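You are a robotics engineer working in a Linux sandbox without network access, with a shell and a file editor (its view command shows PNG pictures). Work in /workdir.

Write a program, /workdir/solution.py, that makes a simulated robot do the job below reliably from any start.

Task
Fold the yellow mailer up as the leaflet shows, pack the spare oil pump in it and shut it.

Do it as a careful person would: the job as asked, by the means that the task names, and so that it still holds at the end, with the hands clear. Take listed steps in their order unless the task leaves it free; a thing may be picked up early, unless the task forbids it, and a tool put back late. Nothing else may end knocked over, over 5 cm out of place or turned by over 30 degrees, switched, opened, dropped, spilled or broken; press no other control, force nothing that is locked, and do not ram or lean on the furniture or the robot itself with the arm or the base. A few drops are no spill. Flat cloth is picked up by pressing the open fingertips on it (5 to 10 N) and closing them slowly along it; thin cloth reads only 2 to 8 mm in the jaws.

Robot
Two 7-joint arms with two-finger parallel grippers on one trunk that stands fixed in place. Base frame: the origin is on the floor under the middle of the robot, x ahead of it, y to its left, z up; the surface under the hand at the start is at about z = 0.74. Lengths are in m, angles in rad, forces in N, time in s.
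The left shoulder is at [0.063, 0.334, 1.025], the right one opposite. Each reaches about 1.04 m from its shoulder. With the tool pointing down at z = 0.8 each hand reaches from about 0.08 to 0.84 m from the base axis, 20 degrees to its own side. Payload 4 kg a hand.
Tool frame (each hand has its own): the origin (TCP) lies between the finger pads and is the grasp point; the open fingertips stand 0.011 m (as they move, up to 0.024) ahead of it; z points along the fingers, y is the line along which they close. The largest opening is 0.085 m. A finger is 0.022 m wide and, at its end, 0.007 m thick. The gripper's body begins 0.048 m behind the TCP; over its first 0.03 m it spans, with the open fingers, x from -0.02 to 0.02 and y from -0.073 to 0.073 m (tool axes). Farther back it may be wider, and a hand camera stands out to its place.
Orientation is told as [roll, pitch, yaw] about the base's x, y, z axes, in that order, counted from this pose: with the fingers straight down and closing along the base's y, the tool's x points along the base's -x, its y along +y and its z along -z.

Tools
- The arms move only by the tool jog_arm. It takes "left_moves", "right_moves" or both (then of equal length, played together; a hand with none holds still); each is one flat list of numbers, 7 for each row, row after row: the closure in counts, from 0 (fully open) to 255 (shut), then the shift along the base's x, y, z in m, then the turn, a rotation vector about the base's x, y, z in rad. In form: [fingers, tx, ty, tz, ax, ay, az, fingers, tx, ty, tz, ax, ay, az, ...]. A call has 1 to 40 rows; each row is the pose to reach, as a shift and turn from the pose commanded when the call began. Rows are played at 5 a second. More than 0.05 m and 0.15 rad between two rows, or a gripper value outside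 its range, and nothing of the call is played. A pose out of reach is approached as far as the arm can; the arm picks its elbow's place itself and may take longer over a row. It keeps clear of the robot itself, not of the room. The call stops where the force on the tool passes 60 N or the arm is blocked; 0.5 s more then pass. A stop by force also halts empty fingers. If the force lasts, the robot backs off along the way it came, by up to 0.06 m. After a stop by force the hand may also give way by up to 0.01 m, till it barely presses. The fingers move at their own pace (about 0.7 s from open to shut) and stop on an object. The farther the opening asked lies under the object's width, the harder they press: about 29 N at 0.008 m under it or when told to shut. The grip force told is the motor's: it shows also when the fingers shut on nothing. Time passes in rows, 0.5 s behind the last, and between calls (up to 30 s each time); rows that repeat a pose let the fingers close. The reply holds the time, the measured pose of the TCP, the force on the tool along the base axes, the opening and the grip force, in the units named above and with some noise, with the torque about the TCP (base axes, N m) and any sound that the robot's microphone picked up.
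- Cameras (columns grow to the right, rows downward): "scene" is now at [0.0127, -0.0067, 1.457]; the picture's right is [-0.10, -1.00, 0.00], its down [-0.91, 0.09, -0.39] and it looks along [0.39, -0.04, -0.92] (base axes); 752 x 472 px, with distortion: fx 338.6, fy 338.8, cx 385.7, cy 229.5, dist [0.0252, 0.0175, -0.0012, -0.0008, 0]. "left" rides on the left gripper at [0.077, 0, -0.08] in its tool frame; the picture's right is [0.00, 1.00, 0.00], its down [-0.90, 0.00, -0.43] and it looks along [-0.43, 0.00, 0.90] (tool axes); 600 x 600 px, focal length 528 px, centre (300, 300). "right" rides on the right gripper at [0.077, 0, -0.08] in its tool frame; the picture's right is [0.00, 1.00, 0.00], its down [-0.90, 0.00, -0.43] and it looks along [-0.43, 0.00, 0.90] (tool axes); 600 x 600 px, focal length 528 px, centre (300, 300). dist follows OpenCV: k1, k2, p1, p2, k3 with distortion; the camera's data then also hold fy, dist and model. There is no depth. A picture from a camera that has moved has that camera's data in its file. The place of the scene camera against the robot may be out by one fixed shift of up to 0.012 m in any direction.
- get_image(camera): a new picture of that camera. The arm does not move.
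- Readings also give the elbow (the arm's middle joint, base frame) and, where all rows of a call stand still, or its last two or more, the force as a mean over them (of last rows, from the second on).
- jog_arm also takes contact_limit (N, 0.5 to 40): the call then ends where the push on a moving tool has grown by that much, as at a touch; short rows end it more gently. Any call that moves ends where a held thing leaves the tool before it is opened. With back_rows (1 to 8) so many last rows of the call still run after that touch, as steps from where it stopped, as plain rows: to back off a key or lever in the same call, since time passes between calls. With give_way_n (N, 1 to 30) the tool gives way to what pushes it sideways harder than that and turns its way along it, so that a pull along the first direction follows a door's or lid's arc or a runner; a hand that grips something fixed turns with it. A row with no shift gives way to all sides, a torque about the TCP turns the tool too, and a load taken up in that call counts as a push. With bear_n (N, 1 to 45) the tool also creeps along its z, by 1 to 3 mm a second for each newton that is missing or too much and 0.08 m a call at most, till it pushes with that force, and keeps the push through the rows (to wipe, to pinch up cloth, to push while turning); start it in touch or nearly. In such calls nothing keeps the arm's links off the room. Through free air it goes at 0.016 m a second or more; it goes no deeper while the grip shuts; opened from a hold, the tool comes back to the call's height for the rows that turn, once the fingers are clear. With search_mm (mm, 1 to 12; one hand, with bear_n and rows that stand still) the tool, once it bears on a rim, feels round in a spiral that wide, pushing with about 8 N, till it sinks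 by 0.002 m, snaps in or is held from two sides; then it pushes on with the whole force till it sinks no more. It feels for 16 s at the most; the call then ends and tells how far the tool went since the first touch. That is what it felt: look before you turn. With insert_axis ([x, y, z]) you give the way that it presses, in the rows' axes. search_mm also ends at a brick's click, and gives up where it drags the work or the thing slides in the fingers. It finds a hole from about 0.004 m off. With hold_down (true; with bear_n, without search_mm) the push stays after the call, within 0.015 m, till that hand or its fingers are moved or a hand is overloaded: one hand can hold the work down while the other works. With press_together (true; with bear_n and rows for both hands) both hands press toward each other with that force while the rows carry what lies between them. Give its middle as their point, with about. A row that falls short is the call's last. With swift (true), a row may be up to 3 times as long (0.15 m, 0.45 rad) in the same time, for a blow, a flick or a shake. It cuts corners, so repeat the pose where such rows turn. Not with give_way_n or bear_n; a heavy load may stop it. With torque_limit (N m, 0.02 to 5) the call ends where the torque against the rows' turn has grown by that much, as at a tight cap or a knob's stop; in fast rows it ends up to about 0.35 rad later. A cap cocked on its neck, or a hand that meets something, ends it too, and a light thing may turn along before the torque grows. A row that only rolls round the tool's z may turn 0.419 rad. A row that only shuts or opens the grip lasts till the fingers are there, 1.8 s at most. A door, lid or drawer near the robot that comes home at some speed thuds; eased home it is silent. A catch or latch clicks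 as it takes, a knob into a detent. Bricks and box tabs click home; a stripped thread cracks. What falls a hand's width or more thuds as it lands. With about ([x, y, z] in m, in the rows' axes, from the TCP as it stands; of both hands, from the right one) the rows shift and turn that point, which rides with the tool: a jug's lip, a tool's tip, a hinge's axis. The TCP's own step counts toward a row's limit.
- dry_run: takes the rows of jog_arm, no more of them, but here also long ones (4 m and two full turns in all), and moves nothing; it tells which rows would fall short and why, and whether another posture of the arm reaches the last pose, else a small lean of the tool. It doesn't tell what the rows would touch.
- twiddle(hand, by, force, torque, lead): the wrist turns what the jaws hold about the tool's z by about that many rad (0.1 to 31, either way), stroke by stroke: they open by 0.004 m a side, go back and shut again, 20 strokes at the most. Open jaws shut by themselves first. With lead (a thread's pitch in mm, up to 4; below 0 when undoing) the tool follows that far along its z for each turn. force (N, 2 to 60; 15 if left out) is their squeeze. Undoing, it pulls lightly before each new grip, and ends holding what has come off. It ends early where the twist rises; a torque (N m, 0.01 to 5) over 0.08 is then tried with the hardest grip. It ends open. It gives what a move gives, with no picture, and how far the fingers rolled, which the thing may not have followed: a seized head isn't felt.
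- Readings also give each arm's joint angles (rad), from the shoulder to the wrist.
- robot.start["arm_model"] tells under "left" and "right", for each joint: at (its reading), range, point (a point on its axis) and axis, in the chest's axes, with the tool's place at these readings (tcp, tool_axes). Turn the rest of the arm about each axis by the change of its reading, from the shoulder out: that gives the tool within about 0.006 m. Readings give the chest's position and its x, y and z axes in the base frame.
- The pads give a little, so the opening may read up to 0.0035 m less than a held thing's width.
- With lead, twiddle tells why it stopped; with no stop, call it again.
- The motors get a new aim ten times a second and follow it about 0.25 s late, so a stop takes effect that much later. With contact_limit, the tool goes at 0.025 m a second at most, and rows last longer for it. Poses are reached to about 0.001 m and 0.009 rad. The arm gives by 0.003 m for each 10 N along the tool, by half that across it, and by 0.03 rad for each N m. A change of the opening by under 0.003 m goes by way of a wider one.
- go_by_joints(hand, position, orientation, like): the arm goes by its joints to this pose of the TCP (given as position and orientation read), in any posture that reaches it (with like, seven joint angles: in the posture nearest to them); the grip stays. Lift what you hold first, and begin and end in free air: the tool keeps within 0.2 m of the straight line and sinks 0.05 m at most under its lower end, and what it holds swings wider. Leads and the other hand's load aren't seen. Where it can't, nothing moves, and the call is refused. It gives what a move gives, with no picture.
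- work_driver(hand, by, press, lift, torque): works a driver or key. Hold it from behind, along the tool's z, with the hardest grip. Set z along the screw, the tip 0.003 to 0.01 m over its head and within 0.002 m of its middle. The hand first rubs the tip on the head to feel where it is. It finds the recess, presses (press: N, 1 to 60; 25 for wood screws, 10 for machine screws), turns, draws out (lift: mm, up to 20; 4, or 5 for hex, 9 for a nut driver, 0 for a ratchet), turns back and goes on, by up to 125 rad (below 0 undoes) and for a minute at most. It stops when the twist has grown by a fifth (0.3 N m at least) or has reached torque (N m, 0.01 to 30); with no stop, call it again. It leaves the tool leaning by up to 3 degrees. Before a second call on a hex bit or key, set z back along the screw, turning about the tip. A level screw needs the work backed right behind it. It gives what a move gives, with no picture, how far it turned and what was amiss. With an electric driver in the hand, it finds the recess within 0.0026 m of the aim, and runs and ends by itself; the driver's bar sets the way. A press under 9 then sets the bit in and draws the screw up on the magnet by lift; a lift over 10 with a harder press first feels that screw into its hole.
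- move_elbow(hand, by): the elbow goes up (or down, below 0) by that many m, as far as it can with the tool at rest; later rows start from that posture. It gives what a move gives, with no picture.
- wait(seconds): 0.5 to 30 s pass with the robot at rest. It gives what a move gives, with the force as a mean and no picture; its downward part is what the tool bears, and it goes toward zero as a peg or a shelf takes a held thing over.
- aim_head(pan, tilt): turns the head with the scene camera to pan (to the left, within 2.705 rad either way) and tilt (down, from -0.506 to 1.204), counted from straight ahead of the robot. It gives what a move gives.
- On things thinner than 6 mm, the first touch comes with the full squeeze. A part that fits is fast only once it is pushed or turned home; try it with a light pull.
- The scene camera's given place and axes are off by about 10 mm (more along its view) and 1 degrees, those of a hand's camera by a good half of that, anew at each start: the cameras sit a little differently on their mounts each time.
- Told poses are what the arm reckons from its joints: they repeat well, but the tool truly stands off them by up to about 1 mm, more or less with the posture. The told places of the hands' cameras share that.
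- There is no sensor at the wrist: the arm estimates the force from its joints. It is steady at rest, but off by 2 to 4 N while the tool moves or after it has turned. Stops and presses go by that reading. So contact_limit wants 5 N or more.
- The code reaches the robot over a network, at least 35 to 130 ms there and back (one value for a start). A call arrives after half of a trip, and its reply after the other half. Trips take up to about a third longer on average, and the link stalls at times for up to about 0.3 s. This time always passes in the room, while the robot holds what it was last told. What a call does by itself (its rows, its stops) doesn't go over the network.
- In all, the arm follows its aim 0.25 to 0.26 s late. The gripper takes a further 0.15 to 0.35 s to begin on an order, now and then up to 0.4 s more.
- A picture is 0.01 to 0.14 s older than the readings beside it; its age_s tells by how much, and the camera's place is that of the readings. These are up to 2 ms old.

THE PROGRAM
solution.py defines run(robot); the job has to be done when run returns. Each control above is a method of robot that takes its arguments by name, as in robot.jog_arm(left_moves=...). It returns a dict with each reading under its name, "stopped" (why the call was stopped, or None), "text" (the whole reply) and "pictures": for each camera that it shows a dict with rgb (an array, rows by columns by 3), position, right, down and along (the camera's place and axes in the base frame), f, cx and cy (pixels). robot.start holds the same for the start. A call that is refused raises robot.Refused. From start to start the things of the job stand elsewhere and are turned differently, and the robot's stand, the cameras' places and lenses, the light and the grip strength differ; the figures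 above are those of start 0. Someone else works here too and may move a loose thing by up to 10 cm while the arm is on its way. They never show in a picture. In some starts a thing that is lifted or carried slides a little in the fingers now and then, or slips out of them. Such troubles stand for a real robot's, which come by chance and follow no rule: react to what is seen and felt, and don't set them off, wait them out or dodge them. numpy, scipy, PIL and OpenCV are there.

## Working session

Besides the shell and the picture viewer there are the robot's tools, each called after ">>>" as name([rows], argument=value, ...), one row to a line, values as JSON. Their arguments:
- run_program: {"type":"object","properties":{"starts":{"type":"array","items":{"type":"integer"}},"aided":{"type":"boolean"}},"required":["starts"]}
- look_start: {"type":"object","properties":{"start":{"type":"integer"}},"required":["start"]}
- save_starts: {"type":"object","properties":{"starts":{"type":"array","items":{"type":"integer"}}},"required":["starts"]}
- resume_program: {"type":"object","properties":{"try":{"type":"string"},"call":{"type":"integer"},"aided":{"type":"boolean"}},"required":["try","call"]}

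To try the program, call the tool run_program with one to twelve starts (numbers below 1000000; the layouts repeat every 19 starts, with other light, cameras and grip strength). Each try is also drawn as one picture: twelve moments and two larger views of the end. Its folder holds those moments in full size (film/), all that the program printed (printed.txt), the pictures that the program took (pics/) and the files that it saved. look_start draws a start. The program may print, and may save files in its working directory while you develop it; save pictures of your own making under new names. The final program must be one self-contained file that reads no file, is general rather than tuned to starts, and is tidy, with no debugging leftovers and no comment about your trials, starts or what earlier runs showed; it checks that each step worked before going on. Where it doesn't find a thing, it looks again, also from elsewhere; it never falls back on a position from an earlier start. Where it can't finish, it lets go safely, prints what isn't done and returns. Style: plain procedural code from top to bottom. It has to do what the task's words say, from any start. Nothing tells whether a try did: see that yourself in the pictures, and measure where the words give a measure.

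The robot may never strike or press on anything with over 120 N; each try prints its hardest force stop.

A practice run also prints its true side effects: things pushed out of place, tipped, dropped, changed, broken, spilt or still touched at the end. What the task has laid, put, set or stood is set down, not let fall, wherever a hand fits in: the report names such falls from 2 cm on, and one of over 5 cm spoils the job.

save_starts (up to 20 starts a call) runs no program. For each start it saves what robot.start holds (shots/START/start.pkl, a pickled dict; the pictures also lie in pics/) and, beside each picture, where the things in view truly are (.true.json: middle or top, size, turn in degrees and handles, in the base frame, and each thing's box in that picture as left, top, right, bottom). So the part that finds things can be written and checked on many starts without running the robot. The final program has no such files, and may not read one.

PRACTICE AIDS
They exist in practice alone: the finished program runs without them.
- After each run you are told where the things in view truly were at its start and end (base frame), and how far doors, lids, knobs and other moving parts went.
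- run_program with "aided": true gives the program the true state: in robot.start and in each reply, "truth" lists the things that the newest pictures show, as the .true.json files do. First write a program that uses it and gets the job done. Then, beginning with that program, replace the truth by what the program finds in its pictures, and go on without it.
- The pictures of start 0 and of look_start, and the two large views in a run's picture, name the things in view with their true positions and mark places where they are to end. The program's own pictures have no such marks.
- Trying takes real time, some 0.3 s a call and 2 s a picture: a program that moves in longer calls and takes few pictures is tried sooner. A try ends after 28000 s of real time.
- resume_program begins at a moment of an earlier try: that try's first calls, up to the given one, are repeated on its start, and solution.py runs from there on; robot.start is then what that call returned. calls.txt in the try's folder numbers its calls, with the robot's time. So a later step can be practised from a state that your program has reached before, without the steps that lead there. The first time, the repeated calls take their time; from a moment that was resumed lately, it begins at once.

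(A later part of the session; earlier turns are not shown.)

>>> run_program(starts=[200,311,422,533,644,755,866,977,1088,1199,1310,1421])

```text
start 200: the program ran to its end; ended at 979 s after 405 calls; force stops 0; side effects: none; picture: runs/074_start200/film.png
truly, at the start (base frame, m): yellow mailer middle [0.446, 0.205, 0.741], turned -119.0 degrees; spare oil pump middle [0.573, -0.071, 0.757], turned -14.0 degrees; yellow mailer inside top [0.45, 0.203, 0.743], turned -119.0 degrees; yellow mailer left inner wall middle [0.531, 0.36, 0.741], turned to 0.0 degrees (shut 90.0, open 0.0); yellow mailer left wall top middle [0.516, 0.334, 0.741], turned to 0.0 degrees (shut 90.0, open 0.0); yellow mailer left front ear middle [0.426, 0.341, 0.741], turned to -0.0 degrees (shut 90.0, open 0.0); yellow mailer left outer wall middle [0.502, 0.307, 0.741], turned to -0.0 degrees (shut 90.0, open 0.0); yellow mailer left back ear middle [0.571, 0.262, 0.741], turned to 0.0 degrees (shut 90.0, open 0.0); yellow mailer front wall middle [0.373, 0.245, 0.741], turned to 0.0 degrees (shut 90.0, open 0.0); yellow mailer right inner wall middle [0.361, 0.049, 0.741], turned to 0.0 degrees (shut 90.0, open 0.0); yellow mailer right wall top middle [0.376, 0.076, 0.741], turned to 0.0 degrees (shut 90.0, open 0.0); yellow mailer back wall middle [0.52, 0.165, 0.741], turned to -0.0 degrees (shut 90.0, open 0.0); yellow mailer right outer wall middle [0.39, 0.103, 0.741], turned to -0.0 degrees (shut 90.0, open 0.0); yellow mailer right back ear middle [0.466, 0.069, 0.741], turned to 0.0 degrees (shut 90.0, open 0.0); yellow mailer left lid wing middle [0.64, 0.21, 0.741], turned to 0.0 degrees (shut 90.0, open 0.0); yellow mailer right front ear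 middle [0.321, 0.148, 0.741], turned to -0.0 degrees (shut 90.0, open 0.0)
truly, at the end (base frame, m): yellow mailer middle [0.458, 0.102, 0.741], turned 92.0 degrees; spare oil pump middle [0.458, 0.097, 0.76], turned -89.0 degrees; yellow mailer inside top [0.454, 0.102, 0.743], turned 92.0 degrees; yellow mailer right wall top middle [0.455, 0.187, 0.796], turned to 92.3 degrees (shut 90.0, open 0.0); yellow mailer left wall top middle [0.461, 0.017, 0.796], turned to 92.0 degrees (shut 90.0, open 0.0); yellow mailer right outer wall middle [0.455, 0.191, 0.769], turned to 89.5 degrees (shut 90.0, open 0.0); yellow mailer right lid wing middle [0.456, 0.178, 0.774], turned to 92.3 degrees (shut 90.0, open 0.0); yellow mailer right inner wall middle [0.455, 0.184, 0.769], turned to 87.0 degrees (shut 90.0, open 0.0); yellow mailer left outer wall middle [0.461, 0.014, 0.769], turned to 89.5 degrees (shut 90.0, open 0.0); yellow mailer left back ear middle [0.43, 0.016, 0.767], turned to 89.5 degrees (shut 90.0, open 0.0); yellow mailer left lid wing middle [0.461, 0.026, 0.774], turned to 92.9 degrees (shut 90.0, open 0.0); yellow mailer left inner wall middle [0.461, 0.021, 0.769], turned to 87.2 degrees (shut 90.0, open 0.0); yellow mailer left front ear middle [0.493, 0.018, 0.768], turned to 89.5 degrees (shut 90.0, open 0.0); yellow mailer lid middle [0.458, 0.102, 0.794], turned to 91.1 degrees (shut 90.0, open 0.0); yellow mailer back wall middle [0.402, 0.1, 0.769], turned to 91.4 degrees (shut 90.0, open 0.0); yellow mailer tuck flap middle [0.512, 0.104, 0.768], turned to 88.5 degrees (shut 90.0, open 0.0)
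truly, parts that move: yellow mailer left inner wall turns from 90 (shut) to 0 (open) degrees: 0 at the start, 0 to 109.2 on the way, 87.2 at the end; yellow mailer left wall top turns from 90 (shut) to 0 (open) degrees: 0 at the start, -0.1 to 98.2 on the way, 92 at the end; yellow mailer left front ear turns from 90 (shut) to 0 (open) degrees: -0 at the start, -36.5 to 148.8 on the way, 89.5 at the end; yellow mailer left outer wall turns from 90 (shut) to 0 (open) degrees: -0 at the start, -0.1 to 90.5 on the way, 89.5 at the end; yellow mailer left back ear turns from 90 (shut) to 0 (open) degrees: 0 at the start, -27.8 to 151.1 on the way, 89.5 at the end; yellow mailer front wall turns from 90 (shut) to 0 (open) degrees: 0 at the start, 0 to 148.8 on the way, 88.1 at the end; yellow mailer right inner wall turns from 90 (shut) to 0 (open) degrees: 0 at the start, 0 to 109.6 on the way, 87 at the end; yellow mailer right wall top turns from 90 (shut) to 0 (open) degrees: 0 at the start, -0.8 to 97.9 on the way, 92.3 at the end
Done: the mailer is folded, the pump is in it and the lid is shut.

start 311: the program ran to its end; ended at 992 s after 406 calls; force stops 0; side effects: none; picture: runs/074_start311/film.png
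truly, at the start (base frame, m): yellow mailer middle [0.469, 0.135, 0.741], turned -176.0 degrees; spare oil pump middle [0.557, -0.181, 0.757], turned -138.0 degrees; yellow mailer inside top [0.469, 0.131, 0.743], turned -176.0 degrees; yellow mailer tuck flap middle [0.484, -0.11, 0.741], turned to -0.0 degrees (shut 90.0, open 0.0); yellow mailer left lid wing middle [0.576, -0.027, 0.741], turned to 0.0 degrees (shut 90.0, open 0.0); yellow mailer lid middle [0.479, -0.031, 0.741], turned to -0.0 degrees (shut 90.0, open 0.0); yellow mailer right lid wing middle [0.382, -0.039, 0.741], turned to 0.0 degrees (shut 90.0, open 0.0); yellow mailer back wall middle [0.474, 0.051, 0.741], turned to -0.0 degrees (shut 90.0, open 0.0); yellow mailer left back ear middle [0.583, 0.059, 0.741], turned to 0.0 degrees (shut 90.0, open 0.0); yellow mailer front wall middle [0.463, 0.218, 0.741], turned to 0.0 degrees (shut 90.0, open 0.0); yellow mailer left front ear middle [0.573, 0.224, 0.741], turned to -0.0 degrees (shut 90.0, open 0.0); yellow mailer right back ear middle [0.364, 0.045, 0.741], turned to 0.0 degrees (shut 90.0, open 0.0); yellow mailer right front ear middle [0.354, 0.21, 0.741], turned to -0.0 degrees (shut 90.0, open 0.0); yellow mailer left outer wall middle [0.584, 0.142, 0.741], turned to -0.0 degrees (shut 90.0, open 0.0); yellow mailer left wall top middle [0.615, 0.144, 0.741], turned to 0.0 degrees (shut 90.0, open 0.0); yellow mailer left inner wall middle [0.645, 0.146, 0.741], turned to 0.0 degrees (shut 90.0, open 0.0)
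truly, at the end (base frame, m): yellow mailer middle [0.459, 0.1, 0.741], turned 91.0 degrees; spare oil pump middle [0.459, 0.101, 0.76], turned 91.0 degrees; yellow mailer inside top [0.455, 0.1, 0.743], turned 91.0 degrees; yellow mailer right wall top middle [0.459, 0.186, 0.796], turned to 92.2 degrees (shut 90.0, open 0.0); yellow mailer left wall top middle [0.46, 0.015, 0.796], turned to 92.1 degrees (shut 90.0, open 0.0); yellow mailer right outer wall middle [0.458, 0.189, 0.769], turned to 89.5 degrees (shut 90.0, open 0.0); yellow mailer right lid wing middle [0.459, 0.177, 0.774], turned to 91.8 degrees (shut 90.0, open 0.0); yellow mailer right inner wall middle [0.459, 0.182, 0.769], turned to 87.1 degrees (shut 90.0, open 0.0); yellow mailer left outer wall middle [0.46, 0.012, 0.769], turned to 89.5 degrees (shut 90.0, open 0.0); yellow mailer left back ear middle [0.429, 0.015, 0.767], turned to 89.5 degrees (shut 90.0, open 0.0); yellow mailer left lid wing middle [0.46, 0.025, 0.774], turned to 93.3 degrees (shut 90.0, open 0.0); yellow mailer left inner wall middle [0.46, 0.019, 0.769], turned to 87.2 degrees (shut 90.0, open 0.0); yellow mailer left front ear middle [0.493, 0.016, 0.769], turned to 89.5 degrees (shut 90.0, open 0.0); yellow mailer lid middle [0.459, 0.1, 0.794], turned to 91.1 degrees (shut 90.0, open 0.0); yellow mailer back wall middle [0.404, 0.1, 0.769], turned to 91.4 degrees (shut 90.0, open 0.0); yellow mailer tuck flap middle [0.513, 0.101, 0.768], turned to 88.4 degrees (shut 90.0, open 0.0)
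truly, parts that move: yellow mailer tuck flap turns from 90 (shut) to 0 (open) degrees: -0 at the start, -5.6 to 120.8 on the way, 88.4 at the end; yellow mailer left lid wing turns from 90 (shut) to 0 (open) degrees: 0 at the start, 0 to 157.9 on the way, 93.3 at the end; yellow mailer lid turns from 90 (shut) to 0 (open) degrees: -0 at the start, -1.8 to 91.1 on the way, 91.1 at the end; yellow mailer right lid wing turns from 90 (shut) to 0 (open) degrees: 0 at the start, 0 to 155.4 on the way, 91.8 at the end; yellow mailer back wall turns from 90 (shut) to 0 (open) degrees: -0 at the start, -0.1 to 147.6 on the way, 91.4 at the end; yellow mailer left back ear turns from 90 (shut) to 0 (open) degrees: 0 at the start, -27.2 to 150 on the way, 89.5 at the end; yellow mailer front wall turns from 90 (shut) to 0 (open) degrees: 0 at the start, 0 to 149.2 on the way, 87.7 at the end; yellow mailer left front ear turns from 90 (shut) to 0 (open) degrees: -0 at the start, -38 to 148.2 on the way, 89.5 at the end
Done: the mailer is folded, the pump is in it and the lid is shut.

start 422: the program ran to its end; ended at 929 s after 382 calls; force stops 0; side effects: none; picture: runs/074_start422/film.png
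truly, at the start (base frame, m): yellow mailer middle [0.61, 0.159, 0.741], turned -25.0 degrees; spare oil pump middle [0.545, -0.043, 0.757], turned 34.0 degrees; yellow mailer inside top [0.612, 0.163, 0.743], turned -25.0 degrees; yellow mailer left back ear middle [0.547, 0.281, 0.741], turned to 0.0 degrees (shut 90.0, open 0.0); yellow mailer left lid wing middle [0.595, 0.352, 0.741], turned to 0.0 degrees (shut 90.0, open 0.0); yellow mailer left wall top middle [0.478, 0.222, 0.741], turned to 0.0 degrees (shut 90.0, open 0.0); yellow mailer left outer wall middle [0.506, 0.209, 0.741], turned to -0.0 degrees (shut 90.0, open 0.0); yellow mailer left inner wall middle [0.45, 0.235, 0.741], turned to 0.0 degrees (shut 90.0, open 0.0); yellow mailer back wall middle [0.646, 0.235, 0.741], turned to -0.0 degrees (shut 90.0, open 0.0); yellow mailer lid middle [0.682, 0.309, 0.741], turned to -0.0 degrees (shut 90.0, open 0.0); yellow mailer tuck flap middle [0.716, 0.38, 0.741], turned to -0.0 degrees (shut 90.0, open 0.0); yellow mailer left front ear middle [0.476, 0.132, 0.741], turned to -0.0 degrees (shut 90.0, open 0.0); yellow mailer front wall middle [0.574, 0.084, 0.741], turned to 0.0 degrees (shut 90.0, open 0.0); yellow mailer right front ear middle [0.674, 0.037, 0.741], turned to -0.0 degrees (shut 90.0, open 0.0); yellow mailer right lid wing middle [0.77, 0.269, 0.741], turned to 0.0 degrees (shut 90.0, open 0.0); yellow mailer right back ear middle [0.745, 0.187, 0.741], turned to 0.0 degrees (shut 90.0, open 0.0)
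truly, at the end (base frame, m): yellow mailer middle [0.46, 0.153, 0.741], turned 91.0 degrees; spare oil pump middle [0.461, 0.159, 0.76], turned 91.0 degrees; yellow mailer inside top [0.456, 0.153, 0.743], turned 91.0 degrees; yellow mailer right wall top middle [0.458, 0.238, 0.796], turned to 92.3 degrees (shut 90.0, open 0.0); yellow mailer right outer wall middle [0.458, 0.241, 0.769], turned to 89.5 degrees (shut 90.0, open 0.0); yellow mailer right lid wing middle [0.458, 0.23, 0.774], turned to 90.6 degrees (shut 90.0, open 0.0); yellow mailer right inner wall middle [0.458, 0.234, 0.769], turned to 86.9 degrees (shut 90.0, open 0.0); yellow mailer lid middle [0.46, 0.153, 0.794], turned to 91.1 degrees (shut 90.0, open 0.0); yellow mailer back wall middle [0.404, 0.152, 0.769], turned to 91.4 degrees (shut 90.0, open 0.0); yellow mailer tuck flap middle [0.514, 0.154, 0.768], turned to 88.4 degrees (shut 90.0, open 0.0); yellow mailer front wall middle [0.518, 0.154, 0.769], turned to 87.0 degrees (shut 90.0, open 0.0); yellow mailer left wall top middle [0.461, 0.068, 0.796], turned to 92.0 degrees (shut 90.0, open 0.0); yellow mailer left outer wall middle [0.462, 0.064, 0.769], turned to 89.5 degrees (shut 90.0, open 0.0); yellow mailer left back ear middle [0.43, 0.067, 0.767], turned to 89.5 degrees (shut 90.0, open 0.0); yellow mailer left inner wall middle [0.461, 0.072, 0.769], turned to 87.2 degrees (shut 90.0, open 0.0); yellow mailer left lid wing middle [0.461, 0.076, 0.774], turned to 91.0 degrees (shut 90.0, open 0.0)
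truly, parts that move: yellow mailer left back ear turns from 90 (shut) to 0 (open) degrees: 0 at the start, -26 to 151.3 on the way, 89.5 at the end; yellow mailer left lid wing turns from 90 (shut) to 0 (open) degrees: 0 at the start, 0 to 154.5 on the way, 91 at the end; yellow mailer left wall top turns from 90 (shut) to 0 (open) degrees: 0 at the start, -0.2 to 98.6 on the way, 92 at the end; yellow mailer left outer wall turns from 90 (shut) to 0 (open) degrees: -0 at the start, -0.1 to 90.5 on the way, 89.5 at the end; yellow mailer left inner wall turns from 90 (shut) to 0 (open) degrees: 0 at the start, 0 to 109.1 on the way, 87.2 at the end; yellow mailer back wall turns from 90 (shut) to 0 (open) degrees: -0 at the start, -0.1 to 147.2 on the way, 91.4 at the end; yellow mailer lid turns from 90 (shut) to 0 (open) degrees: -0 at the start, -0 to 91.1 on the way, 91.1 at the end; yellow mailer tuck flap turns from 90 (shut) to 0 (open) degrees: -0 at the start, -5.4 to 118.7 on the way, 88.4 at the end
Done: the mailer is folded, the pump is in it and the lid is shut.

start 533: the program ran to its end; ended at 1035 s after 417 calls; force stops 0; side effects: none; picture: runs/074_start533/film.png
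truly, at the start (base frame, m): yellow mailer middle [0.426, 0.239, 0.741], turned -169.0 degrees; spare oil pump middle [0.368, -0.03, 0.757], turned -62.0 degrees; yellow mailer inside top [0.427, 0.235, 0.743], turned -169.0 degrees; yellow mailer right lid wing middle [0.364, 0.055, 0.741], turned to 0.0 degrees (shut 90.0, open 0.0); yellow mailer left front ear middle [0.517, 0.342, 0.741], turned to -0.0 degrees (shut 90.0, open 0.0); yellow mailer lid middle [0.459, 0.076, 0.741], turned to -0.0 degrees (shut 90.0, open 0.0); yellow mailer tuck flap middle [0.474, -0.001, 0.741], turned to -0.0 degrees (shut 90.0, open 0.0); yellow mailer right back ear middle [0.335, 0.136, 0.741], turned to 0.0 degrees (shut 90.0, open 0.0); yellow mailer back wall middle [0.442, 0.156, 0.741], turned to -0.0 degrees (shut 90.0, open 0.0); yellow mailer front wall middle [0.409, 0.321, 0.741], turned to 0.0 degrees (shut 90.0, open 0.0); yellow mailer left lid wing middle [0.554, 0.094, 0.741], turned to 0.0 degrees (shut 90.0, open 0.0); yellow mailer right outer wall middle [0.312, 0.216, 0.741], turned to -0.0 degrees (shut 90.0, open 0.0); yellow mailer right wall top middle [0.282, 0.21, 0.741], turned to -0.0 degrees (shut 90.0, open 0.0); yellow mailer left wall top middle [0.57, 0.268, 0.741], turned to 0.0 degrees (shut 90.0, open 0.0); yellow mailer left outer wall middle [0.54, 0.262, 0.741], turned to -0.0 degrees (shut 90.0, open 0.0); yellow mailer right inner wall middle [0.252, 0.204, 0.741], turned to -0.0 degrees (shut 90.0, open 0.0)
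truly, at the end (base frame, m): yellow mailer middle [0.469, 0.153, 0.741], turned 92.0 degrees; spare oil pump middle [0.471, 0.158, 0.76], turned -88.0 degrees; yellow mailer inside top [0.465, 0.153, 0.743], turned 92.0 degrees; yellow mailer right wall top middle [0.467, 0.239, 0.796], turned to 92.2 degrees (shut 90.0, open 0.0); yellow mailer right outer wall middle [0.467, 0.242, 0.769], turned to 89.5 degrees (shut 90.0, open 0.0); yellow mailer right lid wing middle [0.467, 0.229, 0.774], turned to 94.5 degrees (shut 90.0, open 0.0); yellow mailer right inner wall middle [0.467, 0.235, 0.769], turned to 87.0 degrees (shut 90.0, open 0.0); yellow mailer right front ear middle [0.5, 0.24, 0.769], turned to 89.5 degrees (shut 90.0, open 0.0); yellow mailer lid middle [0.469, 0.153, 0.794], turned to 91.1 degrees (shut 90.0, open 0.0); yellow mailer back wall middle [0.414, 0.152, 0.769], turned to 91.4 degrees (shut 90.0, open 0.0); yellow mailer tuck flap middle [0.523, 0.155, 0.768], turned to 88.4 degrees (shut 90.0, open 0.0); yellow mailer front wall middle [0.527, 0.155, 0.769], turned to 86.8 degrees (shut 90.0, open 0.0); yellow mailer left wall top middle [0.472, 0.068, 0.796], turned to 91.8 degrees (shut 90.0, open 0.0); yellow mailer left outer wall middle [0.472, 0.065, 0.769], turned to 89.5 degrees (shut 90.0, open 0.0); yellow mailer left back ear middle [0.441, 0.067, 0.767], turned to 89.5 degrees (shut 90.0, open 0.0); yellow mailer left inner wall middle [0.472, 0.072, 0.769], turned to 87.5 degrees (shut 90.0, open 0.0)
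truly, parts that move: yellow mailer right lid wing turns from 90 (shut) to 0 (open) degrees: 0 at the start, 0 to 159.7 on the way, 94.5 at the end; yellow mailer left front ear turns from 90 (shut) to 0 (open) degrees: -0 at the start, -32.6 to 151 on the way, 89.5 at the end; yellow mailer lid turns from 90 (shut) to 0 (open) degrees: -0 at the start, -2.2 to 91.1 on the way, 91.1 at the end; yellow mailer tuck flap turns from 90 (shut) to 0 (open) degrees: -0 at the start, -5.3 to 119.8 on the way, 88.4 at the end; yellow mailer right back ear turns from 90 (shut) to 0 (open) degrees: 0 at the start, -27.8 to 150.3 on the way, 89.5 at the end; yellow mailer back wall turns from 90 (shut) to 0 (open) degrees: -0 at the start, -0.1 to 148.2 on the way, 91.4 at the end; yellow mailer front wall turns from 90 (shut) to 0 (open) degrees: 0 at the start, 0 to 147.9 on the way, 86.8 at the end; yellow mailer left lid wing turns from 90 (shut) to 0 (open) degrees: 0 at the start, 0 to 156.7 on the way, 92.8 at the end
pack the pump: the pump slipped out of the fingers
Done: the mailer is folded, the pump is in it and the lid is shut.

start 644: the program ran to its end; ended at 958 s after 395 calls; force stops 0; side effects: none; picture: runs/074_start644/film.png
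truly, at the start (base frame, m): yellow mailer middle [0.515, 0.211, 0.741], turned -120.0 degrees; spare oil pump middle [0.535, -0.096, 0.757], turned -139.0 degrees; yellow mailer inside top [0.519, 0.209, 0.743], turned -120.0 degrees; yellow mailer left front ear middle [0.499, 0.348, 0.741], turned to -0.0 degrees (shut 90.0, open 0.0); yellow mailer left outer wall middle [0.574, 0.311, 0.741], turned to -0.0 degrees (shut 90.0, open 0.0); yellow mailer left wall top middle [0.589, 0.338, 0.741], turned to 0.0 degrees (shut 90.0, open 0.0); yellow mailer left inner wall middle [0.604, 0.364, 0.741], turned to 0.0 degrees (shut 90.0, open 0.0); yellow mailer front wall middle [0.443, 0.253, 0.741], turned to 0.0 degrees (shut 90.0, open 0.0); yellow mailer right lid wing middle [0.611, 0.043, 0.741], turned to 0.0 degrees (shut 90.0, open 0.0); yellow mailer right back ear middle [0.531, 0.075, 0.741], turned to 0.0 degrees (shut 90.0, open 0.0); yellow mailer left back ear middle [0.642, 0.264, 0.741], turned to 0.0 degrees (shut 90.0, open 0.0); yellow mailer right inner wall middle [0.426, 0.058, 0.741], turned to 0.0 degrees (shut 90.0, open 0.0); yellow mailer right wall top middle [0.441, 0.084, 0.741], turned to 0.0 degrees (shut 90.0, open 0.0); yellow mailer back wall middle [0.588, 0.169, 0.741], turned to -0.0 degrees (shut 90.0, open 0.0); yellow mailer right outer wall middle [0.457, 0.111, 0.741], turned to -0.0 degrees (shut 90.0, open 0.0); yellow mailer right front ear middle [0.388, 0.158, 0.741], turned to -0.0 degrees (shut 90.0, open 0.0)
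truly, at the end (base frame, m): yellow mailer middle [0.463, 0.128, 0.741], turned 91.0 degrees; spare oil pump middle [0.464, 0.133, 0.76], turned -88.0 degrees; yellow mailer inside top [0.459, 0.127, 0.743], turned 91.0 degrees; yellow mailer right wall top middle [0.461, 0.213, 0.796], turned to 92.4 degrees (shut 90.0, open 0.0); yellow mailer right outer wall middle [0.461, 0.216, 0.769], turned to 89.5 degrees (shut 90.0, open 0.0); yellow mailer right lid wing middle [0.461, 0.204, 0.774], turned to 92.0 degrees (shut 90.0, open 0.0); yellow mailer right inner wall middle [0.461, 0.209, 0.769], turned to 86.8 degrees (shut 90.0, open 0.0); yellow mailer left wall top middle [0.465, 0.042, 0.796], turned to 92.1 degrees (shut 90.0, open 0.0); yellow mailer lid middle [0.462, 0.128, 0.794], turned to 91.1 degrees (shut 90.0, open 0.0); yellow mailer left outer wall middle [0.465, 0.039, 0.769], turned to 89.5 degrees (shut 90.0, open 0.0); yellow mailer left back ear middle [0.434, 0.042, 0.767], turned to 89.5 degrees (shut 90.0, open 0.0); yellow mailer left inner wall middle [0.465, 0.046, 0.769], turned to 87.1 degrees (shut 90.0, open 0.0); yellow mailer left lid wing middle [0.465, 0.052, 0.774], turned to 93.4 degrees (shut 90.0, open 0.0); yellow mailer back wall middle [0.407, 0.126, 0.769], turned to 91.4 degrees (shut 90.0, open 0.0); yellow mailer left front ear middle [0.497, 0.043, 0.768], turned to 89.5 degrees (shut 90.0, open 0.0); yellow mailer tuck flap middle [0.517, 0.129, 0.768], turned to 88.5 degrees (shut 90.0, open 0.0)
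truly, parts that move: yellow mailer left front ear turns from 90 (shut) to 0 (open) degrees: -0 at the start, -37.9 to 150.9 on the way, 89.5 at the end; yellow mailer left outer wall turns from 90 (shut) to 0 (open) degrees: -0 at the start, -0.1 to 90.5 on the way, 89.5 at the end; yellow mailer left wall top turns from 90 (shut) to 0 (open) degrees: 0 at the start, -0.1 to 98.2 on the way, 92.1 at the end; yellow mailer left inner wall turns from 90 (shut) to 0 (open) degrees: 0 at the start, 0 to 109.4 on the way, 87.1 at the end; yellow mailer front wall turns from 90 (shut) to 0 (open) degrees: 0 at the start, 0 to 149.2 on the way, 88.4 at the end; yellow mailer right lid wing turns from 90 (shut) to 0 (open) degrees: 0 at the start, 0 to 155.7 on the way, 92 at the end; yellow mailer right back ear turns from 90 (shut) to 0 (open) degrees: 0 at the start, -25.4 to 149.3 on the way, 89.5 at the end; yellow mailer left back ear turns from 90 (shut) to 0 (open) degrees: 0 at the start, -25.4 to 150 on the way, 89.5 at the end
Done: the mailer is folded, the pump is in it and the lid is shut.

start 755: the program ran to its end; ended at 953 s after 397 calls; force stops 0; side effects: none; picture: runs/074_start755/film.png
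truly, at the start (base frame, m): yellow mailer middle [0.456, 0.363, 0.741], turned -64.0 degrees; spare oil pump middle [0.485, -0.076, 0.757], turned 118.0 degrees; yellow mailer inside top [0.46, 0.365, 0.743], turned -64.0 degrees; yellow mailer left inner wall middle [0.379, 0.522, 0.741], turned to 0.0 degrees (shut 90.0, open 0.0); yellow mailer left wall top middle [0.392, 0.495, 0.741], turned to 0.0 degrees (shut 90.0, open 0.0); yellow mailer right front ear middle [0.429, 0.228, 0.741], turned to -0.0 degrees (shut 90.0, open 0.0); yellow mailer left front ear middle [0.334, 0.426, 0.741], turned to -0.0 degrees (shut 90.0, open 0.0); yellow mailer left outer wall middle [0.406, 0.467, 0.741], turned to -0.0 degrees (shut 90.0, open 0.0); yellow mailer right inner wall middle [0.533, 0.203, 0.741], turned to 0.0 degrees (shut 90.0, open 0.0); yellow mailer right wall top middle [0.52, 0.231, 0.741], turned to 0.0 degrees (shut 90.0, open 0.0); yellow mailer left back ear middle [0.483, 0.498, 0.741], turned to 0.0 degrees (shut 90.0, open 0.0); yellow mailer right outer wall middle [0.507, 0.258, 0.741], turned to -0.0 degrees (shut 90.0, open 0.0); yellow mailer front wall middle [0.381, 0.326, 0.741], turned to 0.0 degrees (shut 90.0, open 0.0); yellow mailer back wall middle [0.532, 0.399, 0.741], turned to -0.0 degrees (shut 90.0, open 0.0); yellow mailer left lid wing middle [0.565, 0.523, 0.741], turned to 0.0 degrees (shut 90.0, open 0.0); yellow mailer right back ear middle [0.578, 0.3, 0.741], turned to 0.0 degrees (shut 90.0, open 0.0)
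truly, at the end (base frame, m): yellow mailer middle [0.456, 0.153, 0.741], turned 91.0 degrees; spare oil pump middle [0.457, 0.151, 0.76], turned 90.0 degrees; yellow mailer inside top [0.452, 0.153, 0.743], turned 91.0 degrees; yellow mailer right wall top middle [0.455, 0.238, 0.796], turned to 93.0 degrees (shut 90.0, open 0.0); yellow mailer right outer wall middle [0.455, 0.241, 0.769], turned to 89.5 degrees (shut 90.0, open 0.0); yellow mailer right lid wing middle [0.456, 0.229, 0.774], turned to 92.4 degrees (shut 90.0, open 0.0); yellow mailer right inner wall middle [0.455, 0.234, 0.769], turned to 86.3 degrees (shut 90.0, open 0.0); yellow mailer lid middle [0.456, 0.153, 0.794], turned to 91.1 degrees (shut 90.0, open 0.0); yellow mailer back wall middle [0.4, 0.152, 0.769], turned to 91.4 degrees (shut 90.0, open 0.0); yellow mailer tuck flap middle [0.51, 0.153, 0.768], turned to 88.4 degrees (shut 90.0, open 0.0); yellow mailer front wall middle [0.514, 0.153, 0.769], turned to 87.1 degrees (shut 90.0, open 0.0); yellow mailer left wall top middle [0.457, 0.067, 0.796], turned to 92.2 degrees (shut 90.0, open 0.0); yellow mailer left outer wall middle [0.457, 0.064, 0.769], turned to 89.5 degrees (shut 90.0, open 0.0); yellow mailer left back ear middle [0.426, 0.067, 0.767], turned to 89.5 degrees (shut 90.0, open 0.0); yellow mailer left inner wall middle [0.457, 0.071, 0.769], turned to 87.1 degrees (shut 90.0, open 0.0); yellow mailer left lid wing middle [0.457, 0.076, 0.774], turned to 91.9 degrees (shut 90.0, open 0.0)
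truly, parts that move: yellow mailer left inner wall turns from 90 (shut) to 0 (open) degrees: 0 at the start, 0 to 108.9 on the way, 87.1 at the end; yellow mailer left wall top turns from 90 (shut) to 0 (open) degrees: 0 at the start, -0.1 to 98.1 on the way, 92.2 at the end; yellow mailer right front ear turns from 90 (shut) to 0 (open) degrees: -0 at the start, -28 to 150.9 on the way, 89.5 at the end; yellow mailer left front ear turns from 90 (shut) to 0 (open) degrees: -0 at the start, -28 to 149.2 on the way, 89.5 at the end; yellow mailer left outer wall turns from 90 (shut) to 0 (open) degrees: -0 at the start, -0.1 to 90.5 on the way, 89.5 at the end; yellow mailer right inner wall turns from 90 (shut) to 0 (open) degrees: 0 at the start, 0 to 108.8 on the way, 86.3 at the end; yellow mailer right wall top turns from 90 (shut) to 0 (open) degrees: 0 at the start, -0.8 to 98.1 on the way, 93 at the end; yellow mailer left back ear turns from 90 (shut) to 0 (open) degrees: 0 at the start, -27.8 to 150.5 on the way, 89.5 at the end
Done: the mailer is folded, the pump is in it and the lid is shut.

start 866: the program ran to its end; ended at 946 s after 382 calls; force stops 0; side effects: none; picture: runs/074_start866/film.png
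truly, at the start (base frame, m): yellow mailer middle [0.475, 0.185, 0.741], turned -62.0 degrees; spare oil pump middle [0.549, -0.187, 0.757], turned 76.0 degrees; yellow mailer inside top [0.478, 0.187, 0.743], turned -62.0 degrees; yellow mailer left outer wall middle [0.421, 0.288, 0.741], turned to -0.0 degrees (shut 90.0, open 0.0); yellow mailer left wall top middle [0.407, 0.315, 0.741], turned to 0.0 degrees (shut 90.0, open 0.0); yellow mailer right inner wall middle [0.557, 0.028, 0.741], turned to 0.0 degrees (shut 90.0, open 0.0); yellow mailer left back ear middle [0.497, 0.321, 0.741], turned to 0.0 degrees (shut 90.0, open 0.0); yellow mailer left inner wall middle [0.393, 0.342, 0.741], turned to 0.0 degrees (shut 90.0, open 0.0); yellow mailer right wall top middle [0.543, 0.055, 0.741], turned to 0.0 degrees (shut 90.0, open 0.0); yellow mailer right front ear middle [0.453, 0.05, 0.741], turned to -0.0 degrees (shut 90.0, open 0.0); yellow mailer left front ear middle [0.351, 0.244, 0.741], turned to -0.0 degrees (shut 90.0, open 0.0); yellow mailer back wall middle [0.549, 0.224, 0.741], turned to -0.0 degrees (shut 90.0, open 0.0); yellow mailer left lid wing middle [0.578, 0.349, 0.741], turned to 0.0 degrees (shut 90.0, open 0.0); yellow mailer right outer wall middle [0.529, 0.082, 0.741], turned to -0.0 degrees (shut 90.0, open 0.0); yellow mailer front wall middle [0.401, 0.146, 0.741], turned to 0.0 degrees (shut 90.0, open 0.0); yellow mailer lid middle [0.622, 0.262, 0.741], turned to -0.0 degrees (shut 90.0, open 0.0)
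truly, at the end (base frame, m): yellow mailer middle [0.461, 0.1, 0.741], turned 92.0 degrees; spare oil pump middle [0.462, 0.096, 0.76], turned -89.0 degrees; yellow mailer inside top [0.457, 0.1, 0.743], turned 92.0 degrees; yellow mailer right wall top middle [0.458, 0.185, 0.796], turned to 92.1 degrees (shut 90.0, open 0.0); yellow mailer left wall top middle [0.464, 0.015, 0.796], turned to 92.1 degrees (shut 90.0, open 0.0); yellow mailer right outer wall middle [0.458, 0.188, 0.769], turned to 89.5 degrees (shut 90.0, open 0.0); yellow mailer right lid wing middle [0.459, 0.176, 0.774], turned to 91.3 degrees (shut 90.0, open 0.0); yellow mailer right inner wall middle [0.459, 0.181, 0.769], turned to 87.1 degrees (shut 90.0, open 0.0); yellow mailer left outer wall middle [0.464, 0.011, 0.769], turned to 89.5 degrees (shut 90.0, open 0.0); yellow mailer left back ear middle [0.433, 0.014, 0.767], turned to 89.5 degrees (shut 90.0, open 0.0); yellow mailer left lid wing middle [0.464, 0.024, 0.774], turned to 93.1 degrees (shut 90.0, open 0.0); yellow mailer left inner wall middle [0.464, 0.018, 0.769], turned to 87.2 degrees (shut 90.0, open 0.0); yellow mailer left front ear middle [0.497, 0.016, 0.769], turned to 89.5 degrees (shut 90.0, open 0.0); yellow mailer lid middle [0.461, 0.1, 0.794], turned to 91.1 degrees (shut 90.0, open 0.0); yellow mailer back wall middle [0.406, 0.098, 0.769], turned to 91.4 degrees (shut 90.0, open 0.0); yellow mailer tuck flap middle [0.515, 0.102, 0.768], turned to 88.4 degrees (shut 90.0, open 0.0)
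truly, parts that move: yellow mailer left outer wall turns from 90 (shut) to 0 (open) degrees: -0 at the start, -0.1 to 90.5 on the way, 89.5 at the end; yellow mailer left wall top turns from 90 (shut) to 0 (open) degrees: 0 at the start, -0.1 to 97.9 on the way, 92.1 at the end; yellow mailer right inner wall turns from 90 (shut) to 0 (open) degrees: 0 at the start, 0 to 108.1 on the way, 87.1 at the end; yellow mailer left back ear turns from 90 (shut) to 0 (open) degrees: 0 at the start, -27 to 150.9 on the way, 89.5 at the end; yellow mailer left inner wall turns from 90 (shut) to 0 (open) degrees: 0 at the start, 0 to 108.3 on the way, 87.2 at the end; yellow mailer right wall top turns from 90 (shut) to 0 (open) degrees: 0 at the start, -0.9 to 98 on the way, 92.1 at the end; yellow mailer right front ear turns from 90 (shut) to 0 (open) degrees: -0 at the start, -31 to 149.3 on the way, 89.5 at the end; yellow mailer left front ear turns from 90 (shut) to 0 (open) degrees: -0 at the start, -31 to 151.2 on the way, 89.5 at the end
Done: the mailer is folded, the pump is in it and the lid is shut.

start 977: the program ran to its end; ended at 943 s after 379 calls; force stops 0; side effects: none; picture: runs/074_start977/film.png
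truly, at the start (base frame, m): yellow mailer middle [0.498, 0.207, 0.741], turned 8.0 degrees; spare oil pump middle [0.492, -0.207, 0.757], turned 56.0 degrees; yellow mailer inside top [0.497, 0.211, 0.743], turned 8.0 degrees; yellow mailer lid middle [0.474, 0.372, 0.741], turned to -0.0 degrees (shut 90.0, open 0.0); yellow mailer tuck flap middle [0.462, 0.45, 0.741], turned to -0.0 degrees (shut 90.0, open 0.0); yellow mailer right lid wing middle [0.57, 0.387, 0.741], turned to 0.0 degrees (shut 90.0, open 0.0); yellow mailer back wall middle [0.486, 0.291, 0.741], turned to -0.0 degrees (shut 90.0, open 0.0); yellow mailer right back ear middle [0.594, 0.305, 0.741], turned to 0.0 degrees (shut 90.0, open 0.0); yellow mailer left lid wing middle [0.378, 0.359, 0.741], turned to 0.0 degrees (shut 90.0, open 0.0); yellow mailer left back ear middle [0.377, 0.273, 0.741], turned to 0.0 degrees (shut 90.0, open 0.0); yellow mailer right outer wall middle [0.613, 0.224, 0.741], turned to -0.0 degrees (shut 90.0, open 0.0); yellow mailer right wall top middle [0.643, 0.229, 0.741], turned to 0.0 degrees (shut 90.0, open 0.0); yellow mailer left front ear middle [0.402, 0.109, 0.741], turned to -0.0 degrees (shut 90.0, open 0.0); yellow mailer right inner wall middle [0.673, 0.233, 0.741], turned to 0.0 degrees (shut 90.0, open 0.0); yellow mailer left outer wall middle [0.383, 0.19, 0.741], turned to -0.0 degrees (shut 90.0, open 0.0); yellow mailer front wall middle [0.51, 0.125, 0.741], turned to 0.0 degrees (shut 90.0, open 0.0)
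truly, at the end (base frame, m): yellow mailer middle [0.463, 0.129, 0.741], turned 93.0 degrees; spare oil pump middle [0.465, 0.135, 0.76], turned 93.0 degrees; yellow mailer inside top [0.459, 0.129, 0.743], turned 93.0 degrees; yellow mailer right wall top middle [0.459, 0.214, 0.796], turned to 92.3 degrees (shut 90.0, open 0.0); yellow mailer right outer wall middle [0.459, 0.218, 0.769], turned to 89.5 degrees (shut 90.0, open 0.0); yellow mailer right lid wing middle [0.46, 0.205, 0.774], turned to 92.7 degrees (shut 90.0, open 0.0); yellow mailer right inner wall middle [0.46, 0.21, 0.769], turned to 87.0 degrees (shut 90.0, open 0.0); yellow mailer left wall top middle [0.468, 0.044, 0.796], turned to 92.1 degrees (shut 90.0, open 0.0); yellow mailer lid middle [0.463, 0.129, 0.794], turned to 91.1 degrees (shut 90.0, open 0.0); yellow mailer left outer wall middle [0.468, 0.041, 0.769], turned to 89.5 degrees (shut 90.0, open 0.0); yellow mailer left back ear middle [0.436, 0.043, 0.767], turned to 89.5 degrees (shut 90.0, open 0.0); yellow mailer left inner wall middle [0.467, 0.048, 0.769], turned to 87.2 degrees (shut 90.0, open 0.0); yellow mailer left lid wing middle [0.467, 0.054, 0.774], turned to 94.6 degrees (shut 90.0, open 0.0); yellow mailer back wall middle [0.408, 0.126, 0.769], turned to 91.4 degrees (shut 90.0, open 0.0); yellow mailer left front ear middle [0.5, 0.046, 0.769], turned to 89.5 degrees (shut 90.0, open 0.0); yellow mailer tuck flap middle [0.517, 0.132, 0.768], turned to 88.4 degrees (shut 90.0, open 0.0)
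truly, parts that move: yellow mailer lid turns from 90 (shut) to 0 (open) degrees: -0 at the start, -2.8 to 91.1 on the way, 91.1 at the end; yellow mailer tuck flap turns from 90 (shut) to 0 (open) degrees: -0 at the start, -5.5 to 119.7 on the way, 88.4 at the end; yellow mailer right lid wing turns from 90 (shut) to 0 (open) degrees: 0 at the start, 0 to 156.9 on the way, 92.7 at the end; yellow mailer back wall turns from 90 (shut) to 0 (open) degrees: -0 at the start, -0.1 to 148 on the way, 91.4 at the end; yellow mailer right back ear turns from 90 (shut) to 0 (open) degrees: 0 at the start, -27.8 to 147.5 on the way, 89.5 at the end; yellow mailer left lid wing turns from 90 (shut) to 0 (open) degrees: 0 at the start, 0 to 159.8 on the way, 94.6 at the end; yellow mailer left back ear turns from 90 (shut) to 0 (open) degrees: 0 at the start, -27.8 to 148.6 on the way, 89.5 at the end; yellow mailer right outer wall turns from 90 (shut) to 0 (open) degrees: -0 at the start, -0.1 to 90.5 on the way, 89.5 at the end
Done: the mailer is folded, the pump is in it and the lid is shut.

start 1088: the program ran to its end; ended at 939 s after 383 calls; force stops 0; side effects: none; picture: runs/074_start1088/film.png
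truly, at the start (base frame, m): yellow mailer middle [0.438, 0.119, 0.741], turned -78.0 degrees; spare oil pump middle [0.431, -0.166, 0.757], turned -113.0 degrees; yellow mailer inside top [0.442, 0.12, 0.743], turned -78.0 degrees; yellow mailer left lid wing middle [0.581, 0.25, 0.741], turned to 0.0 degrees (shut 90.0, open 0.0); yellow mailer left back ear middle [0.495, 0.244, 0.741], turned to 0.0 degrees (shut 90.0, open 0.0); yellow mailer left inner wall middle [0.4, 0.292, 0.741], turned to 0.0 degrees (shut 90.0, open 0.0); yellow mailer left wall top middle [0.407, 0.262, 0.741], turned to 0.0 degrees (shut 90.0, open 0.0); yellow mailer left outer wall middle [0.413, 0.232, 0.741], turned to -0.0 degrees (shut 90.0, open 0.0); yellow mailer lid middle [0.601, 0.155, 0.741], turned to -0.0 degrees (shut 90.0, open 0.0); yellow mailer tuck flap middle [0.678, 0.171, 0.741], turned to -0.0 degrees (shut 90.0, open 0.0); yellow mailer back wall middle [0.52, 0.137, 0.741], turned to -0.0 degrees (shut 90.0, open 0.0); yellow mailer right inner wall middle [0.476, -0.054, 0.741], turned to 0.0 degrees (shut 90.0, open 0.0); yellow mailer right wall top middle [0.469, -0.024, 0.741], turned to 0.0 degrees (shut 90.0, open 0.0); yellow mailer right front ear middle [0.381, -0.006, 0.741], turned to -0.0 degrees (shut 90.0, open 0.0); yellow mailer right outer wall middle [0.463, 0.006, 0.741], turned to -0.0 degrees (shut 90.0, open 0.0); yellow mailer left front ear middle [0.334, 0.209, 0.741], turned to -0.0 degrees (shut 90.0, open 0.0)
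truly, at the end (base frame, m): yellow mailer middle [0.454, 0.101, 0.741], turned 92.0 degrees; spare oil pump middle [0.455, 0.096, 0.76], turned 92.0 degrees; yellow mailer inside top [0.45, 0.101, 0.743], turned 92.0 degrees; yellow mailer right wall top middle [0.451, 0.186, 0.796], turned to 92.3 degrees (shut 90.0, open 0.0); yellow mailer left wall top middle [0.457, 0.016, 0.796], turned to 92.1 degrees (shut 90.0, open 0.0); yellow mailer right outer wall middle [0.451, 0.19, 0.769], turned to 89.5 degrees (shut 90.0, open 0.0); yellow mailer right lid wing middle [0.451, 0.177, 0.774], turned to 91.7 degrees (shut 90.0, open 0.0); yellow mailer right inner wall middle [0.451, 0.182, 0.769], turned to 87.0 degrees (shut 90.0, open 0.0); yellow mailer left outer wall middle [0.457, 0.013, 0.769], turned to 89.5 degrees (shut 90.0, open 0.0); yellow mailer left back ear middle [0.426, 0.015, 0.767], turned to 89.5 degrees (shut 90.0, open 0.0); yellow mailer left lid wing middle [0.456, 0.025, 0.774], turned to 93.1 degrees (shut 90.0, open 0.0); yellow mailer left inner wall middle [0.456, 0.02, 0.769], turned to 87.1 degrees (shut 90.0, open 0.0); yellow mailer left front ear middle [0.49, 0.017, 0.769], turned to 89.5 degrees (shut 90.0, open 0.0); yellow mailer lid middle [0.453, 0.101, 0.794], turned to 91.1 degrees (shut 90.0, open 0.0); yellow mailer back wall middle [0.398, 0.099, 0.769], turned to 91.4 degrees (shut 90.0, open 0.0); yellow mailer tuck flap middle [0.508, 0.103, 0.768], turned to 88.4 degrees (shut 90.0, open 0.0)
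truly, parts that move: yellow mailer left lid wing turns from 90 (shut) to 0 (open) degrees: 0 at the start, 0 to 157.4 on the way, 93.1 at the end; yellow mailer left back ear turns from 90 (shut) to 0 (open) degrees: 0 at the start, -27.8 to 150 on the way, 89.5 at the end; yellow mailer left inner wall turns from 90 (shut) to 0 (open) degrees: 0 at the start, 0 to 109.2 on the way, 87.1 at the end; yellow mailer left wall top turns from 90 (shut) to 0 (open) degrees: 0 at the start, 0 to 97.9 on the way, 92.1 at the end; yellow mailer left outer wall turns from 90 (shut) to 0 (open) degrees: -0 at the start, -0.1 to 90.5 on the way, 89.5 at the end; yellow mailer lid turns from 90 (shut) to 0 (open) degrees: -0 at the start, -1.9 to 91.1 on the way, 91.1 at the end; yellow mailer tuck flap turns from 90 (shut) to 0 (open) degrees: -0 at the start, -5.5 to 119.9 on the way, 88.4 at the end; yellow mailer back wall turns from 90 (shut) to 0 (open) degrees: -0 at the start, -0.1 to 148.1 on the way, 91.4 at the end
Done: the mailer is folded, the pump is in it and the lid is shut.

start 1199: the program ran to its end; ended at 933 s after 383 calls; force stops 0; side effects: none; picture: runs/074_start1199/film.png
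truly, at the start (base frame, m): yellow mailer middle [0.432, 0.157, 0.741], turned -100.0 degrees; spare oil pump middle [0.466, -0.146, 0.757], turned -38.0 degrees; yellow mailer inside top [0.436, 0.156, 0.743], turned -100.0 degrees; yellow mailer left wall top middle [0.458, 0.301, 0.741], turned to 0.0 degrees (shut 90.0, open 0.0); yellow mailer left inner wall middle [0.464, 0.331, 0.741], turned to 0.0 degrees (shut 90.0, open 0.0); yellow mailer left outer wall middle [0.453, 0.271, 0.741], turned to -0.0 degrees (shut 90.0, open 0.0); yellow mailer left front ear middle [0.37, 0.279, 0.741], turned to -0.0 degrees (shut 90.0, open 0.0); yellow mailer left back ear middle [0.533, 0.25, 0.741], turned to 0.0 degrees (shut 90.0, open 0.0); yellow mailer front wall middle [0.35, 0.171, 0.741], turned to 0.0 degrees (shut 90.0, open 0.0); yellow mailer right inner wall middle [0.401, -0.018, 0.741], turned to 0.0 degrees (shut 90.0, open 0.0); yellow mailer back wall middle [0.515, 0.142, 0.741], turned to -0.0 degrees (shut 90.0, open 0.0); yellow mailer left lid wing middle [0.614, 0.222, 0.741], turned to 0.0 degrees (shut 90.0, open 0.0); yellow mailer right wall top middle [0.406, 0.012, 0.741], turned to 0.0 degrees (shut 90.0, open 0.0); yellow mailer right back ear middle [0.494, 0.034, 0.741], turned to 0.0 degrees (shut 90.0, open 0.0); yellow mailer right outer wall middle [0.412, 0.042, 0.741], turned to -0.0 degrees (shut 90.0, open 0.0); yellow mailer lid middle [0.596, 0.127, 0.741], turned to -0.0 degrees (shut 90.0, open 0.0)
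truly, at the end (base frame, m): yellow mailer middle [0.454, 0.13, 0.741], turned 91.0 degrees; spare oil pump middle [0.455, 0.123, 0.76], turned -90.0 degrees; yellow mailer inside top [0.45, 0.13, 0.743], turned 91.0 degrees; yellow mailer right wall top middle [0.453, 0.215, 0.796], turned to 92.5 degrees (shut 90.0, open 0.0); yellow mailer right outer wall middle [0.453, 0.219, 0.769], turned to 89.5 degrees (shut 90.0, open 0.0); yellow mailer right lid wing middle [0.453, 0.207, 0.774], turned to 91.1 degrees (shut 90.0, open 0.0); yellow mailer right inner wall middle [0.453, 0.211, 0.769], turned to 86.7 degrees (shut 90.0, open 0.0); yellow mailer left wall top middle [0.455, 0.045, 0.796], turned to 92.1 degrees (shut 90.0, open 0.0); yellow mailer lid middle [0.454, 0.13, 0.794], turned to 91.1 degrees (shut 90.0, open 0.0); yellow mailer left outer wall middle [0.455, 0.042, 0.769], turned to 89.5 degrees (shut 90.0, open 0.0); yellow mailer left back ear middle [0.424, 0.045, 0.767], turned to 89.5 degrees (shut 90.0, open 0.0); yellow mailer left inner wall middle [0.455, 0.049, 0.769], turned to 87.2 degrees (shut 90.0, open 0.0); yellow mailer left lid wing middle [0.455, 0.054, 0.774], turned to 91.9 degrees (shut 90.0, open 0.0); yellow mailer left front ear middle [0.488, 0.045, 0.769], turned to 89.5 degrees (shut 90.0, open 0.0); yellow mailer back wall middle [0.398, 0.129, 0.769], turned to 91.4 degrees (shut 90.0, open 0.0); yellow mailer tuck flap middle [0.508, 0.131, 0.768], turned to 88.4 degrees (shut 90.0, open 0.0)
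truly, parts that move: yellow mailer left wall top turns from 90 (shut) to 0 (open) degrees: 0 at the start, -0.6 to 98.3 on the way, 92.1 at the end; yellow mailer left inner wall turns from 90 (shut) to 0 (open) degrees: 0 at the start, 0 to 109 on the way, 87.2 at the end; yellow mailer left outer wall turns from 90 (shut) to 0 (open) degrees: -0 at the start, -0.1 to 90.5 on the way, 89.5 at the end; yellow mailer left front ear turns from 90 (shut) to 0 (open) degrees: -0 at the start, -27.9 to 148.8 on the way, 89.5 at the end; yellow mailer left back ear turns from 90 (shut) to 0 (open) degrees: 0 at the start, -27.8 to 150.3 on the way, 89.5 at the end; yellow mailer front wall turns from 90 (shut) to 0 (open) degrees: 0 at the start, 0 to 146.9 on the way, 86.8 at the end; yellow mailer right inner wall turns from 90 (shut) to 0 (open) degrees: 0 at the start, 0 to 109.6 on the way, 86.7 at the end; yellow mailer back wall turns from 90 (shut) to 0 (open) degrees: -0 at the start, -0.1 to 148.1 on the way, 91.4 at the end
Done: the mailer is folded, the pump is in it and the lid is shut.

start 1310: the program ran to its end; ended at 969 s after 381 calls; force stops 0; side effects: none; picture: runs/074_start1310/film.png
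truly, at the start (base frame, m): yellow mailer middle [0.402, 0.063, 0.741], turned -52.0 degrees; spare oil pump middle [0.415, -0.179, 0.757], turned 158.0 degrees; yellow mailer inside top [0.405, 0.066, 0.743], turned -52.0 degrees; yellow mailer lid middle [0.533, 0.166, 0.741], turned to -0.0 degrees (shut 90.0, open 0.0); yellow mailer right inner wall middle [0.511, -0.076, 0.741], turned to 0.0 degrees (shut 90.0, open 0.0); yellow mailer left lid wing middle [0.474, 0.243, 0.741], turned to 0.0 degrees (shut 90.0, open 0.0); yellow mailer right wall top middle [0.492, -0.052, 0.741], turned to 0.0 degrees (shut 90.0, open 0.0); yellow mailer tuck flap middle [0.595, 0.215, 0.741], turned to -0.0 degrees (shut 90.0, open 0.0); yellow mailer back wall middle [0.468, 0.115, 0.741], turned to -0.0 degrees (shut 90.0, open 0.0); yellow mailer left back ear middle [0.399, 0.201, 0.741], turned to 0.0 degrees (shut 90.0, open 0.0); yellow mailer right front ear middle [0.404, -0.074, 0.741], turned to -0.0 degrees (shut 90.0, open 0.0); yellow mailer right outer wall middle [0.473, -0.028, 0.741], turned to -0.0 degrees (shut 90.0, open 0.0); yellow mailer right lid wing middle [0.593, 0.091, 0.741], turned to 0.0 degrees (shut 90.0, open 0.0); yellow mailer right back ear middle [0.534, 0.028, 0.741], turned to 0.0 degrees (shut 90.0, open 0.0); yellow mailer left outer wall middle [0.33, 0.155, 0.741], turned to -0.0 degrees (shut 90.0, open 0.0); mailer leaflet middle [0.736, 0.034, 0.873], turned -97.0 degrees
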